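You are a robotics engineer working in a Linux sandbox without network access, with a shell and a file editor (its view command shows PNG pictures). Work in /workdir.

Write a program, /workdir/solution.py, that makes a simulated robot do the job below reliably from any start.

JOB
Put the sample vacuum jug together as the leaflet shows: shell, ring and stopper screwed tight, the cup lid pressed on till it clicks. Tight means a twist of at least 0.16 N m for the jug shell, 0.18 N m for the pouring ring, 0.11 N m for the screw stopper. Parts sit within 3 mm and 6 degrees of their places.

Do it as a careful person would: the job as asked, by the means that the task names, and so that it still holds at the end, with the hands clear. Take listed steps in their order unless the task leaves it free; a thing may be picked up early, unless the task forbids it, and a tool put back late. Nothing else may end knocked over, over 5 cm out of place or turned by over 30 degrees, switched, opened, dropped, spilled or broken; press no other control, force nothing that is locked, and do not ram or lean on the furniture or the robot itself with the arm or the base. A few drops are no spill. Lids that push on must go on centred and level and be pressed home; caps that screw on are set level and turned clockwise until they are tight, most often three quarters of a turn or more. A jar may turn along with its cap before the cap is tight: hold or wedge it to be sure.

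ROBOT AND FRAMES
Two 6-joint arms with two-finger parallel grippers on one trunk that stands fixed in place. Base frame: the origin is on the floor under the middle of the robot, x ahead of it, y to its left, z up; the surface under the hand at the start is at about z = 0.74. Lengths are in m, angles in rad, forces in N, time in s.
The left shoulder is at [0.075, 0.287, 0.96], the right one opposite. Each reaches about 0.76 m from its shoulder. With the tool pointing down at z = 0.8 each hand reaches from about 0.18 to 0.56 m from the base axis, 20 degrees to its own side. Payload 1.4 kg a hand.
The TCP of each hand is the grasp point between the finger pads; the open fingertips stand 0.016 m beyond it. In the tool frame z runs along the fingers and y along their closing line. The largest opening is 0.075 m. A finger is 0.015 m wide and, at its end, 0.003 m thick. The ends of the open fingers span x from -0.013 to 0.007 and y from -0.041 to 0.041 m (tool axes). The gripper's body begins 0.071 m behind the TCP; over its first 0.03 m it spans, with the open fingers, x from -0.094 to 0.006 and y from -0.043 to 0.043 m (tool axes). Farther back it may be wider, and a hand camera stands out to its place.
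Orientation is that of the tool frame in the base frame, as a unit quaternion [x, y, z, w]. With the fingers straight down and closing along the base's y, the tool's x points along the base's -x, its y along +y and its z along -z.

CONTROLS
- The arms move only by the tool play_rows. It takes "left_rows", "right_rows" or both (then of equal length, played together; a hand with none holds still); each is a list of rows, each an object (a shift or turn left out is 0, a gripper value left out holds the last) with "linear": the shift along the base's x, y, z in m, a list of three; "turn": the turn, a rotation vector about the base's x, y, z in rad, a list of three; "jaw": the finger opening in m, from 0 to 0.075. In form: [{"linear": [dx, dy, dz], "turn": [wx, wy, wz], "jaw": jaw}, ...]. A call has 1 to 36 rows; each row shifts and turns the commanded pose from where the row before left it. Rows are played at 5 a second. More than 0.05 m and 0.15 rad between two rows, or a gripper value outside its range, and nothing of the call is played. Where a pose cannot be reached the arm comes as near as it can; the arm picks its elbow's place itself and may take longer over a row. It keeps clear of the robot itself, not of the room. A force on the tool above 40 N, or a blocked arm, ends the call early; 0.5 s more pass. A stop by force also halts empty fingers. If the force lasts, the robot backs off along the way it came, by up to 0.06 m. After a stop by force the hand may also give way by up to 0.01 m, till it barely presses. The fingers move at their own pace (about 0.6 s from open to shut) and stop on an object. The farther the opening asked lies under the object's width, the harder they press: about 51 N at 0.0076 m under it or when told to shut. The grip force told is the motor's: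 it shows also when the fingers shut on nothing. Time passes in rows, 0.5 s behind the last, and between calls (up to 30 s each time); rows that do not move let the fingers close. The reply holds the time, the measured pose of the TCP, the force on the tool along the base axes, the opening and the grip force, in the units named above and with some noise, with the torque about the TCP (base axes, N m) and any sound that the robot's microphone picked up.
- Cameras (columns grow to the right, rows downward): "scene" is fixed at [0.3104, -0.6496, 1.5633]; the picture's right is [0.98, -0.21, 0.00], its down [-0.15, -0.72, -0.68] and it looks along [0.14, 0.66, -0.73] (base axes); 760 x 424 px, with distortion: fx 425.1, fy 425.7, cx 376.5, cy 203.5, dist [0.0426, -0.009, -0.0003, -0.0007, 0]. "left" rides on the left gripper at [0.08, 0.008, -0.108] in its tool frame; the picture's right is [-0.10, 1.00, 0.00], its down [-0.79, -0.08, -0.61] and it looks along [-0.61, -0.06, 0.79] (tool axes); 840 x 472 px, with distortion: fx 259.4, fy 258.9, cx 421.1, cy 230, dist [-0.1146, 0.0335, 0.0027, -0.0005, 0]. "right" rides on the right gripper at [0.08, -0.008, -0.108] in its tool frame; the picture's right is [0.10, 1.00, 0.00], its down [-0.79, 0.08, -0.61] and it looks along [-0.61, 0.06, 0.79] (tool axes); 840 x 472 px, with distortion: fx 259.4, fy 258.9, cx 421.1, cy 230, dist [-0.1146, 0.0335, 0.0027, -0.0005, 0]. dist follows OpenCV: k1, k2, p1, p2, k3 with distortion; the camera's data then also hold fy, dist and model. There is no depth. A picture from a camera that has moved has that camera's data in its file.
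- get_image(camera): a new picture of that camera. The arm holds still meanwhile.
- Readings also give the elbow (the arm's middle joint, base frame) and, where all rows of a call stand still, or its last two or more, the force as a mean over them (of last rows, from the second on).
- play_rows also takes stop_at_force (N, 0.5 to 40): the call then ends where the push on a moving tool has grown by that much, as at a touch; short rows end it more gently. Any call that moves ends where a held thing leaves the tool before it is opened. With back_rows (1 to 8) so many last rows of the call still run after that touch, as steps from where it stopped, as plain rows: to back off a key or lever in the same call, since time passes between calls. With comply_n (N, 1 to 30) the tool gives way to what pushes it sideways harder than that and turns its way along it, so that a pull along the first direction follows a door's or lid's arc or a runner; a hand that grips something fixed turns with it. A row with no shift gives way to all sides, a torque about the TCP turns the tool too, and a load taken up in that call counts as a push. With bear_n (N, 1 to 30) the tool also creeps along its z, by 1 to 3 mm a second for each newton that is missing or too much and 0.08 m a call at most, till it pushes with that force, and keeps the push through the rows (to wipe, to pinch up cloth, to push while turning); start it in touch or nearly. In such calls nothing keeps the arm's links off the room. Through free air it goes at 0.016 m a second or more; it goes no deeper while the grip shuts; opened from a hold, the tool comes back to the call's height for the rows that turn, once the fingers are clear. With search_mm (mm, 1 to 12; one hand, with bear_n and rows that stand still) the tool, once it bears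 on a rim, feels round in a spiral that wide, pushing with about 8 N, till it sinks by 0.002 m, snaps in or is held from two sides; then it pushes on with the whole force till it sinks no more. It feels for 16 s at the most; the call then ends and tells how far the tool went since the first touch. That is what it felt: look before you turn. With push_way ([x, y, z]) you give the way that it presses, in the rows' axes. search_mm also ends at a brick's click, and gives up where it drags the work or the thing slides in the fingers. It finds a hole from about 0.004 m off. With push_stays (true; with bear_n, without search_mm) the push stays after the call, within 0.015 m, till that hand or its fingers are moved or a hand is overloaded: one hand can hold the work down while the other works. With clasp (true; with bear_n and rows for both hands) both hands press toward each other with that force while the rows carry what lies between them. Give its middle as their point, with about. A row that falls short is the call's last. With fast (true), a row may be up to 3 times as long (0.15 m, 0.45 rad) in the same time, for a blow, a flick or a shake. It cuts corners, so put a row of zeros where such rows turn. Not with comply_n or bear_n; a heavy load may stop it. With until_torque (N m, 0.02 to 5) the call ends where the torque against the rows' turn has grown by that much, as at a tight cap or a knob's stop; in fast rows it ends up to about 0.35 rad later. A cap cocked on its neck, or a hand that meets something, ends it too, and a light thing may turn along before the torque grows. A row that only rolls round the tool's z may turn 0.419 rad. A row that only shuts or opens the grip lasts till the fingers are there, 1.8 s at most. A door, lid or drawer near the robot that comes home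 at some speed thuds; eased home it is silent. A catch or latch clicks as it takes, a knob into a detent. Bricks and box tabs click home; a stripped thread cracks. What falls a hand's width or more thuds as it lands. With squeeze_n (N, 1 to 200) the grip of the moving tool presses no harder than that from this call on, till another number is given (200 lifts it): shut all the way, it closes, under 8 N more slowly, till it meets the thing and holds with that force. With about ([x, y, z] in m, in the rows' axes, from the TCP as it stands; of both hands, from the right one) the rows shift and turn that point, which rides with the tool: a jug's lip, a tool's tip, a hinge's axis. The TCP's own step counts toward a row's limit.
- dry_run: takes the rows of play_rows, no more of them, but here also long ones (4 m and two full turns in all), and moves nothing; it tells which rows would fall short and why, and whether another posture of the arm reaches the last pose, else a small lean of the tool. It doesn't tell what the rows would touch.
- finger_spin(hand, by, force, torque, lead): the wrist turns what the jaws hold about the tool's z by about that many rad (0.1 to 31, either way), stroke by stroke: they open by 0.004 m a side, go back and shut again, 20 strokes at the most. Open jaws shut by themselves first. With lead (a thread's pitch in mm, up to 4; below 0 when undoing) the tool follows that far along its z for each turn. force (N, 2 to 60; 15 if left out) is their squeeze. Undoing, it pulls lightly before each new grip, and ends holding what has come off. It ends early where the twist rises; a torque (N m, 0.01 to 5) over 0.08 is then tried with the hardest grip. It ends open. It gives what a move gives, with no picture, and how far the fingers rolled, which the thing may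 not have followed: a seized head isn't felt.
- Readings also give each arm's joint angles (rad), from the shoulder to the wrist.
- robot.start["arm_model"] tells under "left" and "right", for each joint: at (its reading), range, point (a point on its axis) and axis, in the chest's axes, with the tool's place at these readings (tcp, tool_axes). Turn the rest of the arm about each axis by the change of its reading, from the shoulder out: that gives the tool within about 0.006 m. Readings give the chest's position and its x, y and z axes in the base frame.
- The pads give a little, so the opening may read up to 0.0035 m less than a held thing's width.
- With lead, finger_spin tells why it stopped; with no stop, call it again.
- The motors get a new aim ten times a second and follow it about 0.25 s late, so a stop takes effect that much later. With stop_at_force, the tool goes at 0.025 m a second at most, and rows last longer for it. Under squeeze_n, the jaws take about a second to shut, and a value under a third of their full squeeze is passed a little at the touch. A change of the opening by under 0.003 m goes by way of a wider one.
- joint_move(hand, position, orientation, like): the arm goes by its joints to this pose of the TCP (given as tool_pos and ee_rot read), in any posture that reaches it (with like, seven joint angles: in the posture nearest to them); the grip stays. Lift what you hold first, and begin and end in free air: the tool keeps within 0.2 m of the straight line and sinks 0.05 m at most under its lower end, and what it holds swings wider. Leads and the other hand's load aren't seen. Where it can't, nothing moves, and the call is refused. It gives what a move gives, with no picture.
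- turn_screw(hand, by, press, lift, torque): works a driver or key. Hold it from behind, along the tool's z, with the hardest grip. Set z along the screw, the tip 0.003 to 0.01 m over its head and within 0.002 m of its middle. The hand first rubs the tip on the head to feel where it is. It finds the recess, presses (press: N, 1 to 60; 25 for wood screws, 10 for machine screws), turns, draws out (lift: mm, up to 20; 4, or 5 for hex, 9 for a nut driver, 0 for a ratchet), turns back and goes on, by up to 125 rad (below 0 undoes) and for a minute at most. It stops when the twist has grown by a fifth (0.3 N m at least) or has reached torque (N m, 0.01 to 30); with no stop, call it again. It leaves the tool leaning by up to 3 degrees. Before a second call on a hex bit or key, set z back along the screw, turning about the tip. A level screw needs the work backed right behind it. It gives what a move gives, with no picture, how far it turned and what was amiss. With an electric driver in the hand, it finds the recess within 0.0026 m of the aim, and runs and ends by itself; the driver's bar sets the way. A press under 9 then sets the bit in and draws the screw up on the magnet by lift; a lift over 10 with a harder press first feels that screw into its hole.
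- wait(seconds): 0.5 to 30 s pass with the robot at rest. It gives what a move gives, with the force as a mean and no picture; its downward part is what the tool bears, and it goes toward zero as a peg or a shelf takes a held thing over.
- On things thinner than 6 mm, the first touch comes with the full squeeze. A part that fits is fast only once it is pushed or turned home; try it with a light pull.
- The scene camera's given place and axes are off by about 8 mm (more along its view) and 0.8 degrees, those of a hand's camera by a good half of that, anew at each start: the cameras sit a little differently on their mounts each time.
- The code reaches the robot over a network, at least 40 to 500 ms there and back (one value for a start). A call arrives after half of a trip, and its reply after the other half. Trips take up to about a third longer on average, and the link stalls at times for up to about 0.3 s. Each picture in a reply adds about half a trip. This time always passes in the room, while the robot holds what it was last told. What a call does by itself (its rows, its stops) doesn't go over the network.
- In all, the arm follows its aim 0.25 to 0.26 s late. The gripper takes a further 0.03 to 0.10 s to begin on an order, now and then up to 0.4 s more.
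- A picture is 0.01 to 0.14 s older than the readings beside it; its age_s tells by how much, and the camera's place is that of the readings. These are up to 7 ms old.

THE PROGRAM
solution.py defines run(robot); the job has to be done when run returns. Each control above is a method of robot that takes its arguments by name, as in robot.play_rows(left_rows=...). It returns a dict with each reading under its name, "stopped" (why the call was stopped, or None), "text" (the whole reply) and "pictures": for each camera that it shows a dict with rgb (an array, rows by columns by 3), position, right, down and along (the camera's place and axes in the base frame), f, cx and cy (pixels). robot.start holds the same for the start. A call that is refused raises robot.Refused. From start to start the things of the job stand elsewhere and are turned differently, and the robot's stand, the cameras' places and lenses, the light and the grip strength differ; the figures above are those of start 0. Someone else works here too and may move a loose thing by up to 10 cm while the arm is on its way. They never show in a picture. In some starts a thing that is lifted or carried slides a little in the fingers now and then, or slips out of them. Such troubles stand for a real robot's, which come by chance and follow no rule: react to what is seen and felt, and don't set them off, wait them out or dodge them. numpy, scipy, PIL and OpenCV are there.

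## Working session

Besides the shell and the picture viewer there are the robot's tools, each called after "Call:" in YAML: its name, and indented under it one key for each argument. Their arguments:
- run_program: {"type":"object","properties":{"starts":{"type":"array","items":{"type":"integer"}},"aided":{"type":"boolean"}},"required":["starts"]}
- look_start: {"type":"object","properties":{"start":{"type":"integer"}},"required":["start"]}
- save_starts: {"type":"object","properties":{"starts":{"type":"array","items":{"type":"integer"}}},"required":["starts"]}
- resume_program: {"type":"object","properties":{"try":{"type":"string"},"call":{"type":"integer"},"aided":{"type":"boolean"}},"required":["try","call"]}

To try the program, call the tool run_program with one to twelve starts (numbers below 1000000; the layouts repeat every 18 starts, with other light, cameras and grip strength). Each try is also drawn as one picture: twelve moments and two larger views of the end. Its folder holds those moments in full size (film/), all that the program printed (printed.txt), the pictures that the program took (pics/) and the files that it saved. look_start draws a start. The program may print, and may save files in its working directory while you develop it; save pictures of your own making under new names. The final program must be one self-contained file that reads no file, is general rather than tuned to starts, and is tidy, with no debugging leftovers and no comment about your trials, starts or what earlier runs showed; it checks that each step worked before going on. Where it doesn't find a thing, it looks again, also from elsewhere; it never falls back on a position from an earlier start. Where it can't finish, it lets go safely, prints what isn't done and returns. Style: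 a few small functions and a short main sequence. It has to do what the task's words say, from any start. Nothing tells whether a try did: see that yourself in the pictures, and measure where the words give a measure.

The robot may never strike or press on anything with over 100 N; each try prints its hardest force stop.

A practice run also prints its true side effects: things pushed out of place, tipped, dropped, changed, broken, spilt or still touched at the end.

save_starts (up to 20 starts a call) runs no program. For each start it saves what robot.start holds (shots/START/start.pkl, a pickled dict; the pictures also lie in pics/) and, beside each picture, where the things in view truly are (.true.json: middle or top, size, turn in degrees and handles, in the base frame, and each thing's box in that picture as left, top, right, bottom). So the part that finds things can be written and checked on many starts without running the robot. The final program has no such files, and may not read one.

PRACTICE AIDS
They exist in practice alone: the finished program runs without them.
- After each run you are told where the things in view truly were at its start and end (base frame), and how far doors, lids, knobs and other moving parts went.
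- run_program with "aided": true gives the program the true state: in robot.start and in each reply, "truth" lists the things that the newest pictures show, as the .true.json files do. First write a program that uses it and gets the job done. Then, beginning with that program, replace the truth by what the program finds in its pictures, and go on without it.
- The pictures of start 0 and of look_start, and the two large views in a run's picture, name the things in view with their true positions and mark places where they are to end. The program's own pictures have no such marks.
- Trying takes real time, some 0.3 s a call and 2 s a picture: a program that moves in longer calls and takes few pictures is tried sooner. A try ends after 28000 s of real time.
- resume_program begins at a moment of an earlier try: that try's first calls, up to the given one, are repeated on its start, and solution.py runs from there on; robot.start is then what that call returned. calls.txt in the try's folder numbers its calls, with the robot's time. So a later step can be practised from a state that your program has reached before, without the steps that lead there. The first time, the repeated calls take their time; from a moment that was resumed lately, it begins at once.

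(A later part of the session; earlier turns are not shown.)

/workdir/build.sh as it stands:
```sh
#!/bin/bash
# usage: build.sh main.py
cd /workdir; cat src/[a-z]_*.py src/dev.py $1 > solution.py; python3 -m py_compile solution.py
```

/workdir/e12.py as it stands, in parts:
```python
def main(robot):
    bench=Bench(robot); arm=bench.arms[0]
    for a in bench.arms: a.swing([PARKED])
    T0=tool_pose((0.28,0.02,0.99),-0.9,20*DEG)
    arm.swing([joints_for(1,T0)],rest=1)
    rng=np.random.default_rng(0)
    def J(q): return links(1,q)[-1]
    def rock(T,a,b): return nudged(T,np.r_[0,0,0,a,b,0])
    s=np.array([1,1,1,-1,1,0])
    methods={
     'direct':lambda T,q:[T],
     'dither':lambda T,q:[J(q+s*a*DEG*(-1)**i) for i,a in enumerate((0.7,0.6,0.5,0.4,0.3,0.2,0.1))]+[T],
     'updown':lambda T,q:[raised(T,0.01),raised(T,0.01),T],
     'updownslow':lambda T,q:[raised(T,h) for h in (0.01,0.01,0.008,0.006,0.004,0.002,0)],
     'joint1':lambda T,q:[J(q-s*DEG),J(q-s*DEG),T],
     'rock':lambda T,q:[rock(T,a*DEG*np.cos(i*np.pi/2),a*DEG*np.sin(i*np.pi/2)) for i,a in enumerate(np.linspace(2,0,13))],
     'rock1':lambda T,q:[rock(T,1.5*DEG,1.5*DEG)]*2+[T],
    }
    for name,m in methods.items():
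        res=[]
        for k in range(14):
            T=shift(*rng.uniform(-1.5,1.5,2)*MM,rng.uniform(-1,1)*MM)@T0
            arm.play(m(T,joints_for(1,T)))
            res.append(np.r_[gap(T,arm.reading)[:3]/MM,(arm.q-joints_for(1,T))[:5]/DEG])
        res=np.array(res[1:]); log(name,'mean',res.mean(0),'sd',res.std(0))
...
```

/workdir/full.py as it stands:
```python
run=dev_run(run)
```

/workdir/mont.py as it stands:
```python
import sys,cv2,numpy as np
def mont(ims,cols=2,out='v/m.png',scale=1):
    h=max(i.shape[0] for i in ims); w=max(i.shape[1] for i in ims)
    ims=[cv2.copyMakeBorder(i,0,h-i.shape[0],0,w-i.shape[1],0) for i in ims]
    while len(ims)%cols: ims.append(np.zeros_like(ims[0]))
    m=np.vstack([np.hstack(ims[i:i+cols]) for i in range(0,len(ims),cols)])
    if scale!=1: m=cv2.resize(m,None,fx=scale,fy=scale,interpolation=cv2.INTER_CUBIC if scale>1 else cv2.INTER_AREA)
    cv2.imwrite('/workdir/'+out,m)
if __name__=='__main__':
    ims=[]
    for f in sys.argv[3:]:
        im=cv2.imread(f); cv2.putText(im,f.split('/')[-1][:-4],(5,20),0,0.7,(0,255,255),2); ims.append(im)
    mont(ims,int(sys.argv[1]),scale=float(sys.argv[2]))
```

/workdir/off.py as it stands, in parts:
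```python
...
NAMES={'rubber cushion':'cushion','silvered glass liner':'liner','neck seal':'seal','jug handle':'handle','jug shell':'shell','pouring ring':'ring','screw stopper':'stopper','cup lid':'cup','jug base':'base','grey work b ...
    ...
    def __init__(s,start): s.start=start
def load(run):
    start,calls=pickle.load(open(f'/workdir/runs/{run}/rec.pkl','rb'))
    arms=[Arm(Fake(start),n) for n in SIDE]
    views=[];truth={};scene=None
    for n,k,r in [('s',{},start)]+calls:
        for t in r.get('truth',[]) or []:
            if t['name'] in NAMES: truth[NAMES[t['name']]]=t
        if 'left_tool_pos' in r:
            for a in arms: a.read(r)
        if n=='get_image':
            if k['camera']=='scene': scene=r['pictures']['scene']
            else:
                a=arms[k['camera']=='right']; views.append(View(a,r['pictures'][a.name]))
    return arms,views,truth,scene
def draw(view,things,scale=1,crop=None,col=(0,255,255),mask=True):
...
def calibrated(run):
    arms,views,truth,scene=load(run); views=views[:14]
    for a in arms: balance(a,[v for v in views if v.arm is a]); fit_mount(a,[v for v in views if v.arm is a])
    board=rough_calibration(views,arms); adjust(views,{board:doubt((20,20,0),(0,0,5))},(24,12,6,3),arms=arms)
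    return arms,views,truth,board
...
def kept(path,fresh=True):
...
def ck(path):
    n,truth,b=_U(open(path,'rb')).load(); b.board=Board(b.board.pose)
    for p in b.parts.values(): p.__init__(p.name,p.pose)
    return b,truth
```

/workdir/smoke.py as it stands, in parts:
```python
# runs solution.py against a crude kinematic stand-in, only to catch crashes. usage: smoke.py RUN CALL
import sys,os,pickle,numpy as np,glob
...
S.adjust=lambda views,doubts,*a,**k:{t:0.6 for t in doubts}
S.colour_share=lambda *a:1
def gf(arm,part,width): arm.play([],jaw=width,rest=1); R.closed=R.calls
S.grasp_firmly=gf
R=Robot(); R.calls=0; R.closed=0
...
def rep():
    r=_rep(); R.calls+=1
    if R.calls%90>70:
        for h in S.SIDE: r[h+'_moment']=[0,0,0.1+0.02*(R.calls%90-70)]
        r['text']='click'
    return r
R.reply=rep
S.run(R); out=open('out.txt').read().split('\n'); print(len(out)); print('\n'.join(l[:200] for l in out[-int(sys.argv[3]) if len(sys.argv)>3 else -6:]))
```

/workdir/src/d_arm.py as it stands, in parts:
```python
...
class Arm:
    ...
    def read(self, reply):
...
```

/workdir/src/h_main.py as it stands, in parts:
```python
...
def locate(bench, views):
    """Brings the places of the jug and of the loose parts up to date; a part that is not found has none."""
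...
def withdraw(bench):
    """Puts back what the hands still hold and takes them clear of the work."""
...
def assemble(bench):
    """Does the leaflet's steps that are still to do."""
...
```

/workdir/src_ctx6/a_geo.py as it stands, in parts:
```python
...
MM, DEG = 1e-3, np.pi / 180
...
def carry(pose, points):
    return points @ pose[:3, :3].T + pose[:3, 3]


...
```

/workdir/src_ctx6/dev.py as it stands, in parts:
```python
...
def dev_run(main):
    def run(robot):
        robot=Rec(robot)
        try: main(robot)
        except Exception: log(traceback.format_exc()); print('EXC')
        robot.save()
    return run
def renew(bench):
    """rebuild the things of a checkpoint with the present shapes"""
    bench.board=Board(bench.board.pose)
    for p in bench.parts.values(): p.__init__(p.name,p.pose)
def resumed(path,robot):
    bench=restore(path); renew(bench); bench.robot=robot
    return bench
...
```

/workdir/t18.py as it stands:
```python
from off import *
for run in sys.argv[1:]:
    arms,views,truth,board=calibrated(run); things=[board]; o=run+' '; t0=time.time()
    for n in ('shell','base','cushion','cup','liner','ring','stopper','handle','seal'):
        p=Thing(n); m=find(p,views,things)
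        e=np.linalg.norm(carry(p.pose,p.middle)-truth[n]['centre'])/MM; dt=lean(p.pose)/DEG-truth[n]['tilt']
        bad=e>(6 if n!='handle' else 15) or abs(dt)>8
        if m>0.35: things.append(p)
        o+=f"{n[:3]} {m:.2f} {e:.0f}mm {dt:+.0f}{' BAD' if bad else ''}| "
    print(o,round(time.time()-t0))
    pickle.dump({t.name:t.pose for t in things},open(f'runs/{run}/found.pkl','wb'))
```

```bash
cd /workdir && sed -i 's/^def load(run):/def load(run,upto=None):/; s/\[(.s.,{},start)\]+calls:/[("s",{},start)]+calls[:upto]:/; s/arms,views,truth,scene=load(run); views=views\[:14\]/arms,views,truth,scene=load(run,32); views=views[:14]/' off.py && cat > t53.py <<'EOF'
from off import *
# truth changes of one part over a run
run,name=sys.argv[1:3]
start,calls=pickle.load(open(f'runs/{run}/rec.pkl','rb')); last=None
for n,(c,k,r) in enumerate([('s',{},start)]+calls):
    for t in r.get('truth') or []:
        if NAMES.get(t['name'])==name:
            v=np.r_[np.array(t['centre'])/MM,t['yaw'],t['tilt']]
            if last is None or np.abs(v-last).max()>1.5: print(n,round(r.get('clock',0)),v,'(seen before at',seen if last is not None else None,')'); last=v
            seen=n
EOF
python3 t53.py 014_start3 handle; python3 t53.py 014_start2 handle | head -5; python3 t53.py 014_start2 seal; python3 t53.py 014_start7 cup | head -3;  python3 t53.py 014_start7 handle | head -5; (OMP_NUM_THREADS=1 python3 t18.py 014_start2 014_start3 014_start7 2>&1 | tail -4) & OMP_NUM_THREADS=1 python3 t18.py 004_start0 004_start11 004_start14  2>&1 | tail -4; wait
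```

```text
0 0 [ 524. -342.  763.  -27.   44.] (seen before at None )
184 318 [ 502. -383.  789.  -46.  115.] (seen before at 183 )
185 0 [ 496. -381.  789.  -40.  118.] (seen before at 184 )
186 321 [ 506. -367.  771.  -53.   90.] (seen before at 185 )
0 0 [ 605. -312.  763.   49.   44.] (seen before at None )
71 178 [ 602. -310.  764.   63.   45.] (seen before at 70 )
623 1020 [ 593. -307.  798.   61.   43.] (seen before at 622 )
625 1029 [438. -34. 942. 141.  22.] (seen before at 624 )
626 1033 [ 247.   61.  914. -155.    0.] (seen before at 625 )
0 0 [281. -58. 746. -73.   0.] (seen before at None )
276 486 [225. -48. 746. -80.   0.] (seen before at 275 )
0 0 [476.  70. 766. 170.   0.] (seen before at None )
962 1610 [504. 128. 766. 170.   0.] (seen before at 961 )
1006 1714 [503. 129. 807. 170.   1.] (seen before at 1005 )
0 0 [630. -86. 763.  77.  44.] (seen before at None )
41 111 [598. -81. 771. 104.  90.] (seen before at 40 )
589 1006 [597. -81. 772. 104.  92.] (seen before at 588 )
590 1008 [595. -83. 812. 104.  91.] (seen before at 589 )
592 1017 [304.   6. 908. -12.   5.] (seen before at 591 )
014_start2 she 0.67 2mm +0| bas 0.60 3mm +0| cus 0.69 2mm +0| cup 0.86 4mm +0| lin 0.58 1mm +1| rin 0.72 3mm -0| sto 0.72 2mm +0| han 0.75 1mm -0| sea 0.82 3mm +1|  57
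014_start3 she 0.68 1mm +0| bas 0.63 3mm +0| cus 0.68 3mm -0| cup 0.91 2mm +0| lin 0.58 2mm +1| rin 0.62 2mm +1| sto 0.76 2mm +2| han 0.73 1mm -0| sea 0.82 3mm +1|  63
014_start7 she 0.73 3mm +0| bas 0.64 2mm +0| cus 0.78 1mm +1| cup 0.90 1mm +0| lin 0.65 1mm +1| rin 0.76 1mm +0| sto 0.75 2mm +1| han 0.74 2mm -1| sea 0.84 2mm +1|  66
004_start0 she 0.65 2mm +0| bas 0.63 2mm +1| cus 0.70 2mm +1| cup 0.92 2mm +0| lin 0.62 2mm +1| rin 0.70 2mm +2| sto 0.79 3mm +1| han 0.69 1mm -0| sea 0.84 1mm +1|  56
004_start11 she 0.60 2mm +0| bas 0.63 1mm +0| cus 0.68 1mm +1| cup 0.89 2mm +1| lin 0.53 0mm +1| rin 0.56 0mm +0| sto 0.69 2mm +2| han 0.70 1mm +0| sea 0.85 1mm +1|  69
004_start14 she 0.69 1mm +0| bas 0.59 2mm +0| cus 0.69 2mm +1| cup 0.90 1mm +1| lin 0.61 1mm +1| rin 0.52 0mm +2| sto 0.80 2mm +1| han 0.73 2mm -0| sea 0.76 1mm +1|  74
```

```bash
cd /workdir && python3 - <<'EOF'
s=open('smoke.py').read()
s=s.replace('S.grasp_firmly=gf','S.shut_on=gf').replace("r['text']='click'","r['heard']='snap'")
s=s.replace("S.run(R); out","""def main(robot):
    bench=S.resumed(f'/workdir/runs/{sys.argv[1]}/ck_{sys.argv[4]}.pkl',robot)
    S.withdraw(bench); S.assemble(bench); S.log('done')
S.dev_run(main)(R); out""")
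open('smoke.py','w').write(s)
EOF
./build.sh full.py && time python3 smoke.py 014_start3 342 8 trouble2; cat > t54.py <<'EOF'
from off import *
log=print
keep=lambda *a:None
run,ckn,kn=sys.argv[1:4]
bench,_=ck(f'runs/{run}/ck_{ckn}.pkl'); views,things,truth=kept(f'runs/{run}/keep/{kn}_locate.pkl')
def off_truth(p): t=truth[p.name]; return (carry(p.pose,p.middle)-t['centre'])/MM
locate(bench,views); print([p.name for p in bench.jug],list(bench.parts))
EOF
python3 t54.py 014_start2 trouble2 309 | tail -12;  python3 t54.py 014_start2 trouble5 873 | cut -c1-150 | tail -12
```

```text
EXC
19
    if carry(part.picked_at, part.skin)[:, 2].min() < BOARD_Z + 5 * MM and not over_jug(bench, part.picked_at):
       ~~~~~^^^^^^^^^^^^^^^^^^^^^^^^^^^
  File "/workdir/solution.py", line 54, in carry
    return points @ pose[:3, :3].T + pose[:3, 3]
                    ~~~~^^^^^^^^
TypeError: 'NoneType' object is not subscriptable


real	0m1.437s
user	0m0.872s
sys	0m0.732s
Traceback (most recent call last):
  File "/workdir/t54.py", line 7, in <module>
    locate(bench,views); print([p.name for p in bench.jug],list(bench.parts))
    ~~~~~~^^^^^^^^^^^^^
  File "/workdir/src/h_main.py", line 70, in locate
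    locate_jug(bench, views)
    ~~~~~~~~~~^^^^^^^^^^^^^^
  File "/workdir/src/h_main.py", line 49, in locate_jug
    log("jug", tallest.name, round(match, 2), gap(before, tallest.pose)[:3] / MM, off_truth(tallest)) #D
                                                                                  ^^^^^^^^^
NameError: name 'off_truth' is not defined
Traceback (most recent call last):
  File "/workdir/t54.py", line 7, in <module>
    locate(bench,views); print([p.name for p in bench.jug],list(bench.parts))
    ~~~~~~^^^^^^^^^^^^^
  File "/workdir/src/h_main.py", line 70, in locate
    locate_jug(bench, views)
    ~~~~~~~~~~^^^^^^^^^^^^^^
  File "/workdir/src/h_main.py", line 49, in locate_jug
    log("jug", tallest.name, round(match, 2), gap(before, tallest.pose)[:3] / MM, off_truth(tallest)) #D
                                                                                  ^^^^^^^^^
NameError: name 'off_truth' is not defined
```

```bash
cd /workdir && sed -i 's/    for p in bench.parts.values(): p.__init__(p.name,p.pose)$/    for p in bench.parts.values(): at=p.picked_at; p.__init__(p.name,p.pose); p.picked_at=at/' src/dev.py && ./build.sh full.py && time python3 smoke.py 014_start3 342 8 trouble2; cat > t54.py <<'EOF'
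import off
from off import *
off.log=print; off.keep=lambda *a:None
run,ckn,kn=sys.argv[1:4]
bench,_=ck(f'runs/{run}/ck_{ckn}.pkl'); views,things,truth=kept(f'runs/{run}/keep/{kn}_locate.pkl')
def off_truth(p): t=truth[p.name]; return (carry(p.pose,p.middle)-t['centre'])/MM
off.off_truth=off_truth
locate(bench,views); print([p.name for p in bench.jug],list(bench.parts))
EOF
python3 t54.py 014_start2 trouble2 309 | tail -12;  python3 t54.py 014_start2 trouble5 873 | cut -c1-150 | tail -12
```

```text
EXC
29
  File "/workdir/solution.py", line 1240, in fetch
    pick(bench, part, way.grasp)
    ~~~~^^^^^^^^^^^^^^^^^^^^^^^^
  File "/workdir/solution.py", line 1138, in pick
    raise Trouble(f"the fingers do not get to the {part.name}")
solution.Trouble: the fingers do not get to the cushion


  fit liner [0.65]
jug liner 0.65 [-1.692  0.782 -1.661] [-1.061  2.531 -1.081]
  fit shell [0.63]
  fit cup [0.85]
  fit ring [0.71]
  fit stopper [0.74]
  fit handle [0.72]
  fit seal [0.01 0.8  0.8  0.8  0.79]
find seal True [-1.365  1.744 -0.498]
['base', 'cushion', 'liner'] ['shell', 'cushion', 'cup', 'liner', 'ring', 'stopper', 'handle', 'base', 'seal']
  fit shell [0.59]
jug shell 0.59 [-5.122  7.932 -0.055] [0.597 0.64  0.563]
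  fit handle [0.2  0.21 0.28 0.29 0.32 0.38 0.33 0.33 0.35 0.28 0.26 0.24 0.22 0.12 0.1  0.1  0.09 0.1  0.17 0.17 0.33 0.34 0.4  0.41 0.41 0.4  0.41 0
bow [-0.086  0.887 -0.603]
  fit ring [0.69 0.69 0.69 0.3 ]
on jug? ring 0.69 [-0.678  0.931 -1.081] [ 0.038  2.038 -0.619]
  fit ring [0.32 0.24 0.26 0.12]
  fit ring [0.31 0.19 0.19 0.19 0.19]
  fit cup [0.86]
  fit stopper [0.75]
['base', 'cushion', 'liner', 'seal', 'shell', 'handle', 'ring'] ['shell', 'cushion', 'cup', 'liner', 'ring', 'stopper', 'seal', 'base', 'handle']
real	0m3.174s
user	0m2.580s
sys	0m0.784s
```

```bash
cd /workdir && sed -i 's/    S.withdraw(bench); S.assemble/    for a in bench.arms: R.T[a.name]=a.command.copy()\n    S.withdraw(bench); S.assemble/' smoke.py && time python3 smoke.py 014_start3 342 8 trouble2; grep -c . /tmp/smoke/out.txt;  grep checkpoint /tmp/smoke/out.txt | tr '\n' ' '
```

```text
EXC
68
  File "/workdir/solution.py", line 1344, in mount
    inspect(bench, way.grasp.arm, part)
    ~~~~~~~^^^^^^^^^^^^^^^^^^^^^^^^^^^^
  File "/workdir/solution.py", line 1317, in inspect
    raise Trouble(f"the {part.name} does not sit on the jug")
solution.Trouble: the cushion does not sit on the jug


66
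real	0m3.182s
user	0m2.532s
sys	0m0.840s
```

```bash
cd /workdir && sed -i 's/^S.colour_share=lambda \*a:1/S.colour_share=lambda *a:1\nS.seated=lambda *a:True/' smoke.py && time python3 smoke.py 014_start3 342 8 trouble2; grep checkpoint /tmp/smoke/out.txt | tr '\n' ' '
```

```text
EXC
255
    ~~~~~~^^^^^^^^^^^^^^^^^^^^^^^^^^
  File "/workdir/solution.py", line 1460, in fasten
    arm = (screw if part.name in TIGHT else press_home)(bench, part)
  File "/workdir/solution.py", line 1432, in screw
    raise Trouble(f"the {part.name} does not come tight")
solution.Trouble: the shell does not come tight


[406] checkpoint cushion_on [443] checkpoint liner_on [490] checkpoint seal_on [530] checkpoint shell_on 
real	0m7.950s
user	0m7.271s
sys	0m0.855s
```

```bash
cd /workdir && ./build.sh full.py
```

```text
(no output)
```

Call:
run_program:
  starts: [36,37,39,40,41,42,44,47,48,50,52,45]
  aided: true

```text
start 36: the program ran to its end; ended at 3883 s after 2997 calls; force stops 0; side effects: none; picture: runs/016_start36/film.png
truly, at the start (base frame, m): rubber cushion middle [0.316, 0.157, 0.746], turned 92.0 degrees; silvered glass liner middle [0.602, 0.075, 0.829], turned 104.0 degrees; neck seal middle [0.351, -0.019, 0.746], turned 163.0 degrees; jug handle middle [0.682, -0.24, 0.767], turned 129.0 degrees; jug shell middle [0.532, 0.28, 0.833], turned 169.0 degrees; pouring ring middle [0.455, -0.227, 0.764], turned 115.0 degrees; screw stopper middle [0.581, -0.375, 0.772], turned -136.0 degrees; cup lid middle [0.296, -0.117, 0.757], turned 98.0 degrees; jug base middle [0.505, -0.08, 0.76], turned -90.0 degrees; grey work board middle [0.555, -0.08, 0.8], turned -90.0 degrees
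truly, at the end (base frame, m): rubber cushion middle [0.284, 0.003, 0.75], turned 37.0 degrees; silvered glass liner middle [0.284, 0.002, 0.832], turned 65.0 degrees; neck seal middle [0.284, 0.003, 0.883], turned -175.0 degrees; jug handle middle [0.682, -0.24, 0.768], turned 129.0 degrees; jug shell middle [0.512, 0.242, 0.833], turned 172.0 degrees; pouring ring middle [0.455, -0.227, 0.764], turned 115.0 degrees; screw stopper middle [0.581, -0.375, 0.772], turned -136.0 degrees; cup lid middle [0.296, -0.117, 0.757], turned 98.0 degrees; tea towel middle [0.323, -0.597, 0.78], its own corners [[0.295, -0.564, 0.745], [0.418, -0.642, 0.745], [0.387, -0.558, 0.745], [0.222, -0.571, 0.745]], 17% lying open; blue towel tub middle [0.34, -0.615, 0.767], turned -90.0 degrees
Trouble: the shell does not go on.
Trouble: the left arm was stopped: stopped in row 8 (left hand): the held thing left the tool; the commanded pose is now the measured one.
Trouble: the shell does not go on.
Trouble: the shell does not go on.
Trouble: the shell does not go on.
Trouble: the shell does not go on.
Trouble: the jug is not where it was.
Trouble: the jug is not where it was.
Trouble: the shell does not go on.
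Trouble: the jug is not where it was.
Trouble: the jug is not where it was.
Trouble: the jug is not where it was.
Trouble: the shell does not go on.
Trouble: the shell does not go on.
Not done: shell, handle, ring, stopper, cup

start 37: the program did not end by itself; ended at 1013 s after 862 calls; force stops 0; side effects: vj shell is still touched; picture: runs/016_start37/film.png
truly, at the start (base frame, m): rubber cushion middle [0.338, 0.317, 0.746], turned 167.0 degrees; silvered glass liner middle [0.635, 0.185, 0.829], turned 109.0 degrees; neck seal middle [0.367, 0.044, 0.746], turned 88.0 degrees; jug handle middle [0.729, 0.047, 0.765], turned -110.0 degrees; jug shell middle [0.545, 0.43, 0.833], turned 42.0 degrees; pouring ring middle [0.356, -0.125, 0.755], turned -143.0 degrees; screw stopper middle [0.384, -0.22, 0.763], turned 167.0 degrees; cup lid middle [0.401, -0.305, 0.757], turned -13.0 degrees; jug base middle [0.555, 0.02, 0.76], turned -90.0 degrees; grey work board middle [0.605, 0.02, 0.8], turned -90.0 degrees
truly, at the end (base frame, m): rubber cushion middle [0.268, -0.018, 0.75], turned 94.0 degrees; silvered glass liner middle [0.269, -0.019, 0.832], turned 51.0 degrees; neck seal middle [0.268, -0.018, 0.883], turned 74.0 degrees; jug handle middle [0.729, 0.047, 0.765], turned -110.0 degrees; jug shell middle [0.274, -0.02, 1.019], turned -45.0 degrees; pouring ring middle [0.356, -0.125, 0.755], turned -143.0 degrees; screw stopper middle [0.384, -0.22, 0.763], turned 167.0 degrees; cup lid middle [0.401, -0.305, 0.757], turned -13.0 degrees; tea towel middle [0.373, -0.497, 0.78], its own corners [[0.345, -0.464, 0.745], [0.468, -0.542, 0.745], [0.437, -0.458, 0.745], [0.272, -0.471, 0.745]], 17% lying open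; blue towel tub middle [0.39, -0.515, 0.767], turned -90.0 degrees; jug base middle [0.267, -0.018, 0.751], turned -123.0 degrees
Trouble: the jug is not where it was.
Trouble: the shell does not go on.
Trouble: the shell does not go on.
Trouble: the jug is not where it was.

start 39: the program ran to its end; ended at 2830 s after 1311 calls; force stops 0; side effects: none; picture: runs/016_start39/film.png
truly, at the start (base frame, m): rubber cushion middle [0.371, 0.208, 0.751], turned 79.0 degrees; silvered glass liner middle [0.537, 0.324, 0.829], turned 47.0 degrees; neck seal middle [0.548, 0.152, 0.755], turned 160.0 degrees; jug handle middle [0.524, -0.342, 0.763], turned -27.0 degrees; jug shell middle [0.364, 0.337, 0.83], turned -27.0 degrees; pouring ring middle [0.633, -0.065, 0.764], turned -15.0 degrees; screw stopper middle [0.217, -0.268, 0.763], turned 52.0 degrees; cup lid middle [0.303, -0.202, 0.757], turned 27.0 degrees; jug base middle [0.505, -0.03, 0.76], turned -90.0 degrees; grey work board middle [0.555, -0.03, 0.8], turned -90.0 degrees
truly, at the end (base frame, m): jug handle middle [0.304, -0.007, 0.851], turned 8.0 degrees; jug shell middle [0.277, -0.012, 0.834], turned -131.0 degrees; pouring ring middle [0.277, -0.012, 0.917], turned -161.0 degrees; cup lid middle [0.277, -0.012, 0.941], turned 57.0 degrees; tea towel middle [0.323, -0.547, 0.78], its own corners [[0.295, -0.514, 0.745], [0.418, -0.592, 0.745], [0.387, -0.508, 0.745], [0.222, -0.521, 0.745]], 17% lying open; blue towel tub middle [0.34, -0.565, 0.767], turned -90.0 degrees
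Trouble: the jug is not where it was.
Trouble: the stopper does not sit on the jug.
Trouble: the stopper does not sit on the jug.
Trouble: the stopper does not sit on the jug.
Trouble: the stopper does not sit on the jug.
Trouble: the stopper does not sit on the jug.
Trouble: the stopper does not sit on the jug.
Trouble: the stopper does not sit on the jug.
Trouble: the stopper does not sit on the jug.
Trouble: the stopper does not sit on the jug.
Trouble: the stopper does not sit on the jug.
Trouble: the stopper does not sit on the jug.
Trouble: the cup does not click.
Trouble: the cup does not sit on the jug.
Not done: cup

start 40: the program ran to its end; ended at 1198 s after 921 calls; force stops 0; side effects: none; picture: runs/016_start40/film.png
truly, at the start (base frame, m): rubber cushion middle [0.583, 0.043, 0.755], turned 131.0 degrees; silvered glass liner middle [0.627, -0.112, 0.829], turned 111.0 degrees; neck seal middle [0.48, 0.131, 0.755], turned -60.0 degrees; jug handle middle [0.674, -0.301, 0.761], turned -153.0 degrees; jug shell middle [0.364, 0.286, 0.83], turned -65.0 degrees; pouring ring middle [0.572, -0.437, 0.764], turned -34.0 degrees; screw stopper middle [0.34, -0.134, 0.763], turned 36.0 degrees; cup lid middle [0.37, -0.481, 0.762], turned -80.0 degrees; tea towel middle [0.323, -0.597, 0.78], its own corners [[0.295, -0.564, 0.745], [0.418, -0.642, 0.745], [0.387, -0.558, 0.745], [0.222, -0.571, 0.745]], 17% lying open; blue towel tub middle [0.34, -0.615, 0.767], turned -90.0 degrees; jug base middle [0.505, -0.08, 0.76], turned -90.0 degrees; grey work board middle [0.555, -0.08, 0.8], turned -90.0 degrees
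truly, at the end (base frame, m): jug handle middle [0.269, 0.011, 0.851], turned -172.0 degrees; jug shell middle [0.296, 0.015, 0.834], turned -100.0 degrees; pouring ring middle [0.296, 0.015, 0.917], turned -59.0 degrees; cup lid middle [0.296, 0.015, 0.939], turned 70.0 degrees; tea towel middle [0.323, -0.597, 0.78], its own corners [[0.295, -0.564, 0.745], [0.418, -0.642, 0.745], [0.387, -0.558, 0.745], [0.222, -0.571, 0.745]], 17% lying open; blue towel tub middle [0.34, -0.615, 0.767], turned -90.0 degrees
Trouble: the jug is not where it was.
Trouble: the jug is not where it was.
The jug is put together.

start 41: the program ran to its end; ended at 1695 s after 1065 calls; force stops 0; side effects: none; picture: runs/016_start41/film.png
truly, at the start (base frame, m): rubber cushion middle [0.458, 0.325, 0.755], turned -73.0 degrees; silvered glass liner middle [0.573, 0.404, 0.829], turned -92.0 degrees; neck seal middle [0.403, 0.054, 0.755], turned -40.0 degrees; jug handle middle [0.681, 0.084, 0.768], turned -130.0 degrees; jug shell middle [0.45, 0.685, 0.83], turned 180.0 degrees; pouring ring middle [0.291, 0.215, 0.755], turned -158.0 degrees; screw stopper middle [0.493, -0.009, 0.772], turned 140.0 degrees; cup lid middle [0.512, -0.186, 0.766], turned 151.0 degrees; tea towel middle [0.323, -0.297, 0.78], its own corners [[0.295, -0.264, 0.745], [0.418, -0.342, 0.745], [0.387, -0.258, 0.745], [0.222, -0.271, 0.745]], 17% lying open; blue towel tub middle [0.34, -0.315, 0.767], turned -90.0 degrees; jug base middle [0.505, 0.22, 0.76], turned -90.0 degrees; grey work board middle [0.555, 0.22, 0.8], turned -90.0 degrees
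truly, at the end (base frame, m): rubber cushion middle [0.271, 0.0, 0.75], turned -148.0 degrees; silvered glass liner middle [0.27, 0.001, 0.832], turned -152.0 degrees; neck seal middle [0.27, 0.001, 0.883], turned -54.0 degrees; jug handle middle [0.681, 0.084, 0.769], turned -130.0 degrees; jug shell middle [0.466, 0.681, 0.831], turned 177.0 degrees; pouring ring middle [0.291, 0.215, 0.755], turned -158.0 degrees; screw stopper middle [0.493, -0.009, 0.772], turned 140.0 degrees; cup lid middle [0.512, -0.186, 0.766], turned 151.0 degrees; tea towel middle [0.323, -0.297, 0.78], its own corners [[0.295, -0.264, 0.745], [0.418, -0.342, 0.745], [0.387, -0.258, 0.745], [0.222, -0.271, 0.745]], 17% lying open; blue towel tub middle [0.34, -0.315, 0.767], turned -90.0 degrees
Trouble: the jug is not where it was.
Trouble: the jug is not where it was.
Trouble: the jug is not where it was.
Trouble: the jug is not where it was.
Trouble: the jug is not where it was.
Trouble: the jug is not where it was.
Trouble: the jug is not where it was.
Trouble: the jug is not where it was.
Trouble: the jug is not where it was.
Trouble: the jug is not where it was.
Trouble: the jug is not where it was.
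Trouble: the jug is not where it was.
Trouble: the jug is not where it was.
Trouble: the jug is not where it was.
Not done: shell, handle, ring, stopper, cup

start 42: the program ran to its end; ended at 1370 s after 557 calls; force stops 0; side effects: none; picture: runs/016_start42/film.png
truly, at the start (base frame, m): rubber cushion middle [0.403, -0.054, 0.755], turned -19.0 degrees; silvered glass liner middle [0.266, 0.266, 0.779], turned -91.0 degrees; neck seal middle [0.39, -0.138, 0.754], turned -125.0 degrees; jug handle middle [0.603, -0.419, 0.763], turned 117.0 degrees; jug shell middle [0.534, 0.328, 0.833], turned 20.0 degrees; pouring ring middle [0.318, -0.246, 0.755], turned -160.0 degrees; screw stopper middle [0.473, -0.341, 0.772], turned 83.0 degrees; cup lid middle [0.452, -0.243, 0.766], turned 135.0 degrees; jug base middle [0.505, -0.08, 0.76], turned -90.0 degrees; grey work board middle [0.555, -0.08, 0.8], turned -90.0 degrees; tea towel middle [0.323, -0.597, 0.78], its own corners [[0.295, -0.564, 0.745], [0.418, -0.642, 0.745], [0.387, -0.558, 0.745], [0.222, -0.571, 0.745]], 17% lying open; blue towel tub middle [0.34, -0.615, 0.767], turned -90.0 degrees
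truly, at the end (base frame, m): rubber cushion middle [0.271, -0.003, 0.75], turned -49.0 degrees; silvered glass liner middle [0.266, 0.266, 0.779], turned -91.0 degrees; neck seal middle [0.39, -0.138, 0.754], turned -125.0 degrees; jug handle middle [0.576, -0.435, 0.771], turned 144.0 degrees; jug shell middle [0.534, 0.328, 0.833], turned 20.0 degrees; pouring ring middle [0.318, -0.246, 0.755], turned -160.0 degrees; screw stopper middle [0.473, -0.341, 0.772], turned 83.0 degrees; cup lid middle [0.452, -0.243, 0.766], turned 135.0 degrees; tea towel middle [0.323, -0.597, 0.78], its own corners [[0.295, -0.564, 0.745], [0.418, -0.642, 0.745], [0.387, -0.558, 0.745], [0.222, -0.571, 0.745]], 17% lying open; blue towel tub middle [0.34, -0.615, 0.767], turned -90.0 degrees
Trouble: the liner is out of reach.
Trouble: the liner is out of reach.
Trouble: the liner is out of reach.
Trouble: the fingers do not get to the liner.
Trouble: the fingers do not get to the liner.
Trouble: the liner is out of reach.
Trouble: the liner is out of reach.
Trouble: the liner is out of reach.
Trouble: the liner is out of reach.
Trouble: the liner is out of reach.
Trouble: the liner is out of reach.
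Trouble: the liner is out of reach.
Trouble: the liner is out of reach.
Trouble: the liner is out of reach.
Not done: liner, seal, shell, handle, ring, stopper, cup

start 44: the program ran to its end; ended at 1577 s after 906 calls; force stops 0; side effects: none; picture: runs/016_start44/film.png
truly, at the start (base frame, m): rubber cushion middle [0.379, -0.031, 0.746], turned 137.0 degrees; silvered glass liner middle [0.524, 0.19, 0.829], turned 54.0 degrees; neck seal middle [0.496, -0.17, 0.755], turned -70.0 degrees; jug handle middle [0.706, -0.205, 0.773], turned -63.0 degrees; jug shell middle [0.468, 0.473, 0.829], turned -25.0 degrees; pouring ring middle [0.574, -0.342, 0.764], turned -37.0 degrees; screw stopper middle [0.386, -0.143, 0.763], turned -163.0 degrees; cup lid middle [0.339, -0.302, 0.757], turned 149.0 degrees; tea towel middle [0.373, -0.497, 0.78], its own corners [[0.345, -0.464, 0.745], [0.468, -0.542, 0.745], [0.437, -0.458, 0.745], [0.272, -0.471, 0.745]], 17% lying open; blue towel tub middle [0.39, -0.515, 0.767], turned -90.0 degrees; jug base middle [0.555, 0.02, 0.76], turned -90.0 degrees; grey work board middle [0.605, 0.02, 0.8], turned -90.0 degrees
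truly, at the end (base frame, m): jug handle middle [0.25, 0.038, 0.851], turned 153.0 degrees; jug shell middle [0.274, 0.025, 0.834], turned -93.0 degrees; pouring ring middle [0.274, 0.025, 0.917], turned -103.0 degrees; cup lid middle [0.274, 0.025, 0.939], turned -166.0 degrees; tea towel middle [0.373, -0.497, 0.78], its own corners [[0.345, -0.464, 0.745], [0.468, -0.542, 0.745], [0.437, -0.458, 0.745], [0.272, -0.471, 0.745]], 17% lying open; blue towel tub middle [0.39, -0.515, 0.767], turned -90.0 degrees
Trouble: the jug is not where it was.
Trouble: the fingers have not shut on the stopper.
The jug is put together.

start 47: the program ran to its end; ended at 1551 s after 812 calls; force stops 0; side effects: none; picture: runs/016_start47/film.png
truly, at the start (base frame, m): rubber cushion middle [0.387, 0.434, 0.746], turned 7.0 degrees; silvered glass liner middle [0.589, 0.466, 0.829], turned -69.0 degrees; neck seal middle [0.485, 0.085, 0.755], turned -127.0 degrees; jug handle middle [0.387, 0.187, 0.792], turned 142.0 degrees; jug shell middle [0.566, 0.613, 0.833], turned -26.0 degrees; pouring ring middle [0.635, 0.169, 0.764], turned 73.0 degrees; screw stopper middle [0.321, 0.207, 0.763], turned 84.0 degrees; cup lid middle [0.537, -0.143, 0.766], turned 92.0 degrees; tea towel middle [0.373, -0.247, 0.78], its own corners [[0.345, -0.214, 0.745], [0.468, -0.292, 0.745], [0.437, -0.208, 0.745], [0.272, -0.221, 0.745]], 17% lying open; blue towel tub middle [0.39, -0.265, 0.767], turned -90.0 degrees; jug base middle [0.555, 0.27, 0.76], turned -90.0 degrees; grey work board middle [0.605, 0.27, 0.8], turned -90.0 degrees
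truly, at the end (base frame, m): rubber cushion middle [0.274, -0.004, 0.75], turned -83.0 degrees; silvered glass liner middle [0.274, -0.003, 0.832], turned -144.0 degrees; neck seal middle [0.274, -0.003, 0.883], turned -171.0 degrees; jug handle middle [0.387, 0.187, 0.792], turned 142.0 degrees; jug shell middle [0.636, 0.653, 0.833], turned -24.0 degrees; pouring ring middle [0.635, 0.169, 0.764], turned 73.0 degrees; screw stopper middle [0.321, 0.207, 0.763], turned 84.0 degrees; cup lid middle [0.537, -0.143, 0.766], turned 92.0 degrees; tea towel middle [0.373, -0.247, 0.78], its own corners [[0.345, -0.214, 0.745], [0.468, -0.292, 0.745], [0.437, -0.208, 0.745], [0.272, -0.221, 0.745]], 17% lying open; blue towel tub middle [0.39, -0.265, 0.767], turned -90.0 degrees; grey work board middle [0.605, 0.27, 0.8], turned -90.0 degrees
Trouble: the jug is not where it was.
Trouble: the shell is not where it was.
Trouble: the jug is not where it was.
Trouble: the shell has not stayed where it was put.
Trouble: the jug is not where it was.
Trouble: the shell has not stayed where it was put.
Trouble: the jug is not where it was.
Trouble: the jug is not where it was.
Trouble: the jug is not where it was.
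Trouble: the jug is not where it was.
Trouble: the shell has not stayed where it was put.
Trouble: the jug is not where it was.
Trouble: the jug is not where it was.
Trouble: the jug is not where it was.
Not done: shell, handle, ring, stopper, cup

start 48: the program ran to its end; ended at 3193 s after 1618 calls; force stops 0; side effects: none; picture: runs/016_start48/film.png
truly, at the start (base frame, m): rubber cushion middle [0.37, 0.209, 0.751], turned 59.0 degrees; silvered glass liner middle [0.49, 0.599, 0.779], turned 2.0 degrees; neck seal middle [0.403, -0.027, 0.755], turned -89.0 degrees; jug handle middle [0.635, -0.157, 0.771], turned 72.0 degrees; jug shell middle [0.58, 0.285, 0.833], turned -13.0 degrees; pouring ring middle [0.425, -0.253, 0.764], turned -62.0 degrees; screw stopper middle [0.455, -0.384, 0.772], turned -45.0 degrees; cup lid middle [0.565, -0.312, 0.766], turned -76.0 degrees; jug base middle [0.505, 0.02, 0.76], turned -90.0 degrees; grey work board middle [0.555, 0.02, 0.8], turned -90.0 degrees; tea towel middle [0.323, -0.497, 0.78], its own corners [[0.295, -0.464, 0.745], [0.418, -0.542, 0.745], [0.387, -0.458, 0.745], [0.222, -0.471, 0.745]], 17% lying open
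truly, at the end (base frame, m): jug handle middle [0.276, -0.018, 0.851], turned -40.0 degrees; jug shell middle [0.254, 0.0, 0.834], turned 29.0 degrees; pouring ring middle [0.254, 0.0, 0.917], turned -58.0 degrees; cup lid middle [0.254, 0.0, 0.939], turned -32.0 degrees; tea towel middle [0.323, -0.497, 0.78], its own corners [[0.295, -0.464, 0.745], [0.418, -0.542, 0.745], [0.387, -0.458, 0.745], [0.222, -0.471, 0.745]], 17% lying open; blue towel tub middle [0.34, -0.515, 0.767], turned -90.0 degrees
Trouble: the jug is not where it was.
Trouble: the liner has not stayed where it was put.
Trouble: the jug is not where it was.
Trouble: the jug is not where it was.
Trouble: the jug is not where it was.
Trouble: the jug is not where it was.
Trouble: the jug is not where it was.
Trouble: the right arm was stopped: stopped in row 5 (right hand): the held thing left the tool; the commanded pose is now the measured one.
Trouble: the cup does not click.
Trouble: the cup does not click.
Trouble: the cup does not sit on the jug.
Trouble: the cup does not click.
Trouble: the cup does not click.
Trouble: the cup does not click.
Not done: cup

start 50: the program ran to its end; ended at 1814 s after 1254 calls; force stops 0; side effects: none; picture: runs/016_start50/film.png
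truly, at the start (base frame, m): rubber cushion middle [0.455, 0.077, 0.755], turned 8.0 degrees; silvered glass liner middle [0.551, 0.123, 0.829], turned 180.0 degrees; neck seal middle [0.34, -0.036, 0.746], turned 37.0 degrees; jug handle middle [0.435, -0.355, 0.763], turned 59.0 degrees; jug shell middle [0.531, 0.336, 0.833], turned 124.0 degrees; pouring ring middle [0.642, -0.222, 0.764], turned -69.0 degrees; screw stopper middle [0.579, -0.373, 0.772], turned 83.0 degrees; cup lid middle [0.239, -0.264, 0.757], turned -109.0 degrees; jug base middle [0.505, -0.03, 0.76], turned -90.0 degrees; grey work board middle [0.555, -0.03, 0.8], turned -90.0 degrees
truly, at the end (base frame, m): jug handle middle [0.287, 0.067, 0.851], turned 59.0 degrees; jug shell middle [0.272, 0.043, 0.834], turned 141.0 degrees; pouring ring middle [0.272, 0.043, 0.917], turned -135.0 degrees; cup lid middle [0.272, 0.043, 0.939], turned 11.0 degrees; tea towel middle [0.323, -0.547, 0.78], its own corners [[0.295, -0.514, 0.745], [0.418, -0.592, 0.745], [0.387, -0.508, 0.745], [0.222, -0.521, 0.745]], 17% lying open; blue towel tub middle [0.34, -0.565, 0.767], turned -90.0 degrees
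Trouble: the jug is not where it was.
Trouble: the jug is not where it was.
Trouble: the jug is not where it was.
Trouble: the jug is not where it was.
Trouble: the jug is not where it was.
Trouble: the jug is not where it was.
Trouble: the jug is not where it was.
Trouble: the jug is not where it was.
The jug is put together.

start 52: the program ran to its end; ended at 1224 s after 520 calls; force stops 0; side effects: none; picture: runs/016_start52/film.png
truly, at the start (base frame, m): rubber cushion middle [0.318, 0.355, 0.746], turned -119.0 degrees; silvered glass liner middle [0.242, 0.248, 0.779], turned -91.0 degrees; neck seal middle [0.509, -0.19, 0.755], turned 81.0 degrees; jug handle middle [0.58, -0.028, 0.763], turned -155.0 degrees; jug shell middle [0.555, 0.414, 0.833], turned -152.0 degrees; pouring ring middle [0.411, -0.104, 0.764], turned -146.0 degrees; screw stopper middle [0.429, -0.201, 0.772], turned -94.0 degrees; cup lid middle [0.635, 0.072, 0.766], turned 129.0 degrees; tea towel middle [0.323, -0.297, 0.78], its own corners [[0.295, -0.264, 0.745], [0.418, -0.342, 0.745], [0.387, -0.258, 0.745], [0.222, -0.271, 0.745]], 17% lying open; blue towel tub middle [0.34, -0.315, 0.767], turned -90.0 degrees; jug base middle [0.505, 0.22, 0.76], turned -90.0 degrees; grey work board middle [0.555, 0.22, 0.8], turned -90.0 degrees
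truly, at the end (base frame, m): rubber cushion middle [0.272, -0.001, 0.75], turned 142.0 degrees; silvered glass liner middle [0.242, 0.248, 0.779], turned -91.0 degrees; neck seal middle [0.509, -0.19, 0.755], turned 81.0 degrees; jug handle middle [0.597, -0.054, 0.771], turned -128.0 degrees; jug shell middle [0.555, 0.414, 0.833], turned -152.0 degrees; pouring ring middle [0.411, -0.104, 0.764], turned -146.0 degrees; screw stopper middle [0.429, -0.201, 0.772], turned -93.0 degrees; cup lid middle [0.635, 0.072, 0.766], turned 129.0 degrees; tea towel middle [0.323, -0.297, 0.78], its own corners [[0.295, -0.264, 0.745], [0.418, -0.342, 0.745], [0.387, -0.258, 0.745], [0.222, -0.271, 0.745]], 17% lying open; blue towel tub middle [0.34, -0.315, 0.767], turned -90.0 degrees
Trouble: the fingers have not shut on the cushion.
Trouble: the liner is out of reach.
Trouble: the liner is out of reach.
Trouble: the liner is out of reach.
Trouble: the liner is out of reach.
Trouble: the liner is out of reach.
Trouble: the liner is out of reach.
Trouble: the liner is out of reach.
Trouble: the liner is out of reach.
Trouble: the liner is out of reach.
Trouble: the liner is out of reach.
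Trouble: the liner is out of reach.
Trouble: the liner is out of reach.
Trouble: the liner is out of reach.
Not done: liner, seal, shell, handle, ring, stopper, cup

start 45: the program ran to its end; ended at 1927 s after 1075 calls; force stops 0; side effects: none; picture: runs/016_start45/film.png
truly, at the start (base frame, m): rubber cushion middle [0.527, 0.304, 0.755], turned 31.0 degrees; silvered glass liner middle [0.323, 0.346, 0.82], turned 126.0 degrees; neck seal middle [0.316, 0.079, 0.746], turned -134.0 degrees; jug handle middle [0.567, -0.197, 0.763], turned 67.0 degrees; jug shell middle [0.581, 0.585, 0.833], turned 158.0 degrees; pouring ring middle [0.518, 0.02, 0.764], turned -95.0 degrees; screw stopper middle [0.388, 0.223, 0.763], turned -175.0 degrees; cup lid middle [0.446, -0.177, 0.766], turned 151.0 degrees; jug base middle [0.555, 0.17, 0.76], turned -90.0 degrees; grey work board middle [0.605, 0.17, 0.8], turned -90.0 degrees
truly, at the end (base frame, m): rubber cushion middle [0.275, -0.042, 0.75], turned -43.0 degrees; silvered glass liner middle [0.275, -0.043, 0.832], turned 51.0 degrees; neck seal middle [0.275, -0.043, 0.883], turned -149.0 degrees; jug handle middle [0.594, -0.214, 0.771], turned 41.0 degrees; jug shell middle [0.575, 0.563, 0.833], turned 158.0 degrees; pouring ring middle [0.518, 0.02, 0.764], turned -95.0 degrees; screw stopper middle [0.388, 0.223, 0.763], turned -175.0 degrees; cup lid middle [0.446, -0.177, 0.766], turned 151.0 degrees; tea towel middle [0.373, -0.347, 0.78], its own corners [[0.345, -0.314, 0.745], [0.468, -0.392, 0.745], [0.437, -0.308, 0.745], [0.272, -0.321, 0.745]], 17% lying open; blue towel tub middle [0.39, -0.365, 0.767], turned -90.0 degrees
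Trouble: the jug is not where it was.
Trouble: the jug is not where it was.
Trouble: the jug is not where it was.
Trouble: the jug is not where it was.
Trouble: the jug is not where it was.
Trouble: the jug is not where it was.
Trouble: the jug is not where it was.
Trouble: the jug is not where it was.
Trouble: the jug is not where it was.
Trouble: the jug is not where it was.
Trouble: the jug is not where it was.
Trouble: the jug is not where it was.
Trouble: the jug is not where it was.
Trouble: the jug is not where it was.
Not done: shell, handle, ring, stopper, cup
```

```bash
cd /workdir; df -h /workdir | tail -1; du -sh runs; for d in runs/016_*; do echo "$d $(ls -l --time-style=+%T $d/out.txt | awk '{print $6}')"; grep -B2 'TROUBLE the jug is not' $d/out.txt | grep measure | awk '{print $1,$3,$4}' | head -8 | tr '\n' ' '; echo; done; tail -5 runs/016_start37/out.txt | cut -c1-200; tail -3 runs/016_start37/printed.txt
```

```text
/dev/vda        252G   13G   69G  16% /
12G	runs
runs/016_start36 14:12:25
[1784] shell 0.65 [1784] liner 0.0 [1845] shell 0.63 [1845] liner 0.0 [2269] shell 0.66 [2269] liner 0.0 [2330] shell 0.69 [2330] liner 0.0 
runs/016_start37 12:53:36
[198] shell 0.67 [198] liner 0.0 [862] shell 0.65 [862] liner 0.0 
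runs/016_start39 13:37:15
[192] shell 0.67 [192] liner 0.0 
runs/016_start40 13:00:07
[138] liner 0.49 [138] base 0.21 [294] shell 0.7 [294] liner 0.0 
runs/016_start41 13:06:03
[205] shell 0.62 [205] liner 0.0 [262] shell 0.63 [262] liner 0.0 [323] shell 0.6 [323] liner 0.0 [387] shell 0.58 [387] liner 0.0 
runs/016_start42 13:14:08

runs/016_start44 13:09:55
[215] shell 0.68 [215] liner 0.0 
runs/016_start45 13:09:06
[198] shell 0.63 [198] liner 0.0 [258] shell 0.61 [258] liner 0.0 [320] shell 0.61 [320] liner 0.0 [391] shell 0.65 [391] liner 0.0 
runs/016_start47 13:00:44
[189] shell 0.6 [189] liner 0.0 [288] shell 0.56 [288] liner 0.0 [352] shell 0.58 [352] liner 0.0 [413] shell 0.5 [413] liner 0.0 
runs/016_start48 13:48:44
[151] liner 0.51 [151] base 0.0 [244] liner 0.64 [244] base 0.0 [310] liner 0.6 [310] base 0.0 [461] shell 0.66 [461] liner 0.0 
runs/016_start50 13:14:31
[204] shell 0.67 [204] liner 0.0 [266] shell 0.65 [266] liner 0.0 [323] shell 0.65 [323] liner 0.0 [385] shell 0.66 [385] liner 0.0 
runs/016_start52 13:13:39

[862]   loose 3 0.64
[862]  measure shell 0.65 [-0.603 -0.245 -0.222  0.005  0.21  -0.002] off truth [-1.403  1.067  1.302] lean 1.2/2 age 0
[862]  measure liner 0.0 [ 0. -0.  0. -0.  0.  0.] off truth [-0.628 -0.025 -0.468] lean 0.2/0 age 0
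[862] TROUBLE the jug is not where it was
[862] checkpoint trouble3
Trouble: the shell does not go on.
Trouble: the shell does not go on.
Trouble: the jug is not where it was.
```

```bash
cd /workdir && dmesg 2>/dev/null | tail -3; tail -2 runs/016_start37/calls.txt | cut -c1-200; cat > t55.py <<'EOF'
from off import *
ims=[]
for f in sys.argv[1:]:
    views,things,truth=kept(f); v=views[0]
    im=draw(v,things); cv2.putText(im,f[5:],(5,20),0,0.6,(0,0,255),2); ims.append(cv2.resize(im,(630,354),interpolation=cv2.INTER_AREA))
mont(ims,3)
EOF
python3 t55.py runs/016_start41/keep/205_measure_shell.pkl runs/016_start45/keep/198_measure_shell.pkl runs/014_start2/keep/320_measure_shell.pkl runs/014_start2/keep/326_measure_shell.pkl runs/016_start40/keep/138_measure_liner.pkl runs/016_start48/keep/151_measure_liner.pkl; grep -h "pick shell" runs/016_start{41,45,50}/out.txt | cut -c1-70 | awk '{print $4,$8}' | tr '\n' ','
```

```text
861 1012.7 s play_rows
862 1012.8 s get_image
left 34,left 33,left 35,left 34,left 35,left 33,left 34,left 34,left 37,left 37,left 40,left 35,left 39,left 38,left 41,left 41,left 41,left 39,left 44,left 39,left 43,left 40,left 41,left 40,left 42,left 37,left 38,left 37,left 23,left 26,left 27,left 24,left 26,left 24,left 28,left 26,left 20,
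```

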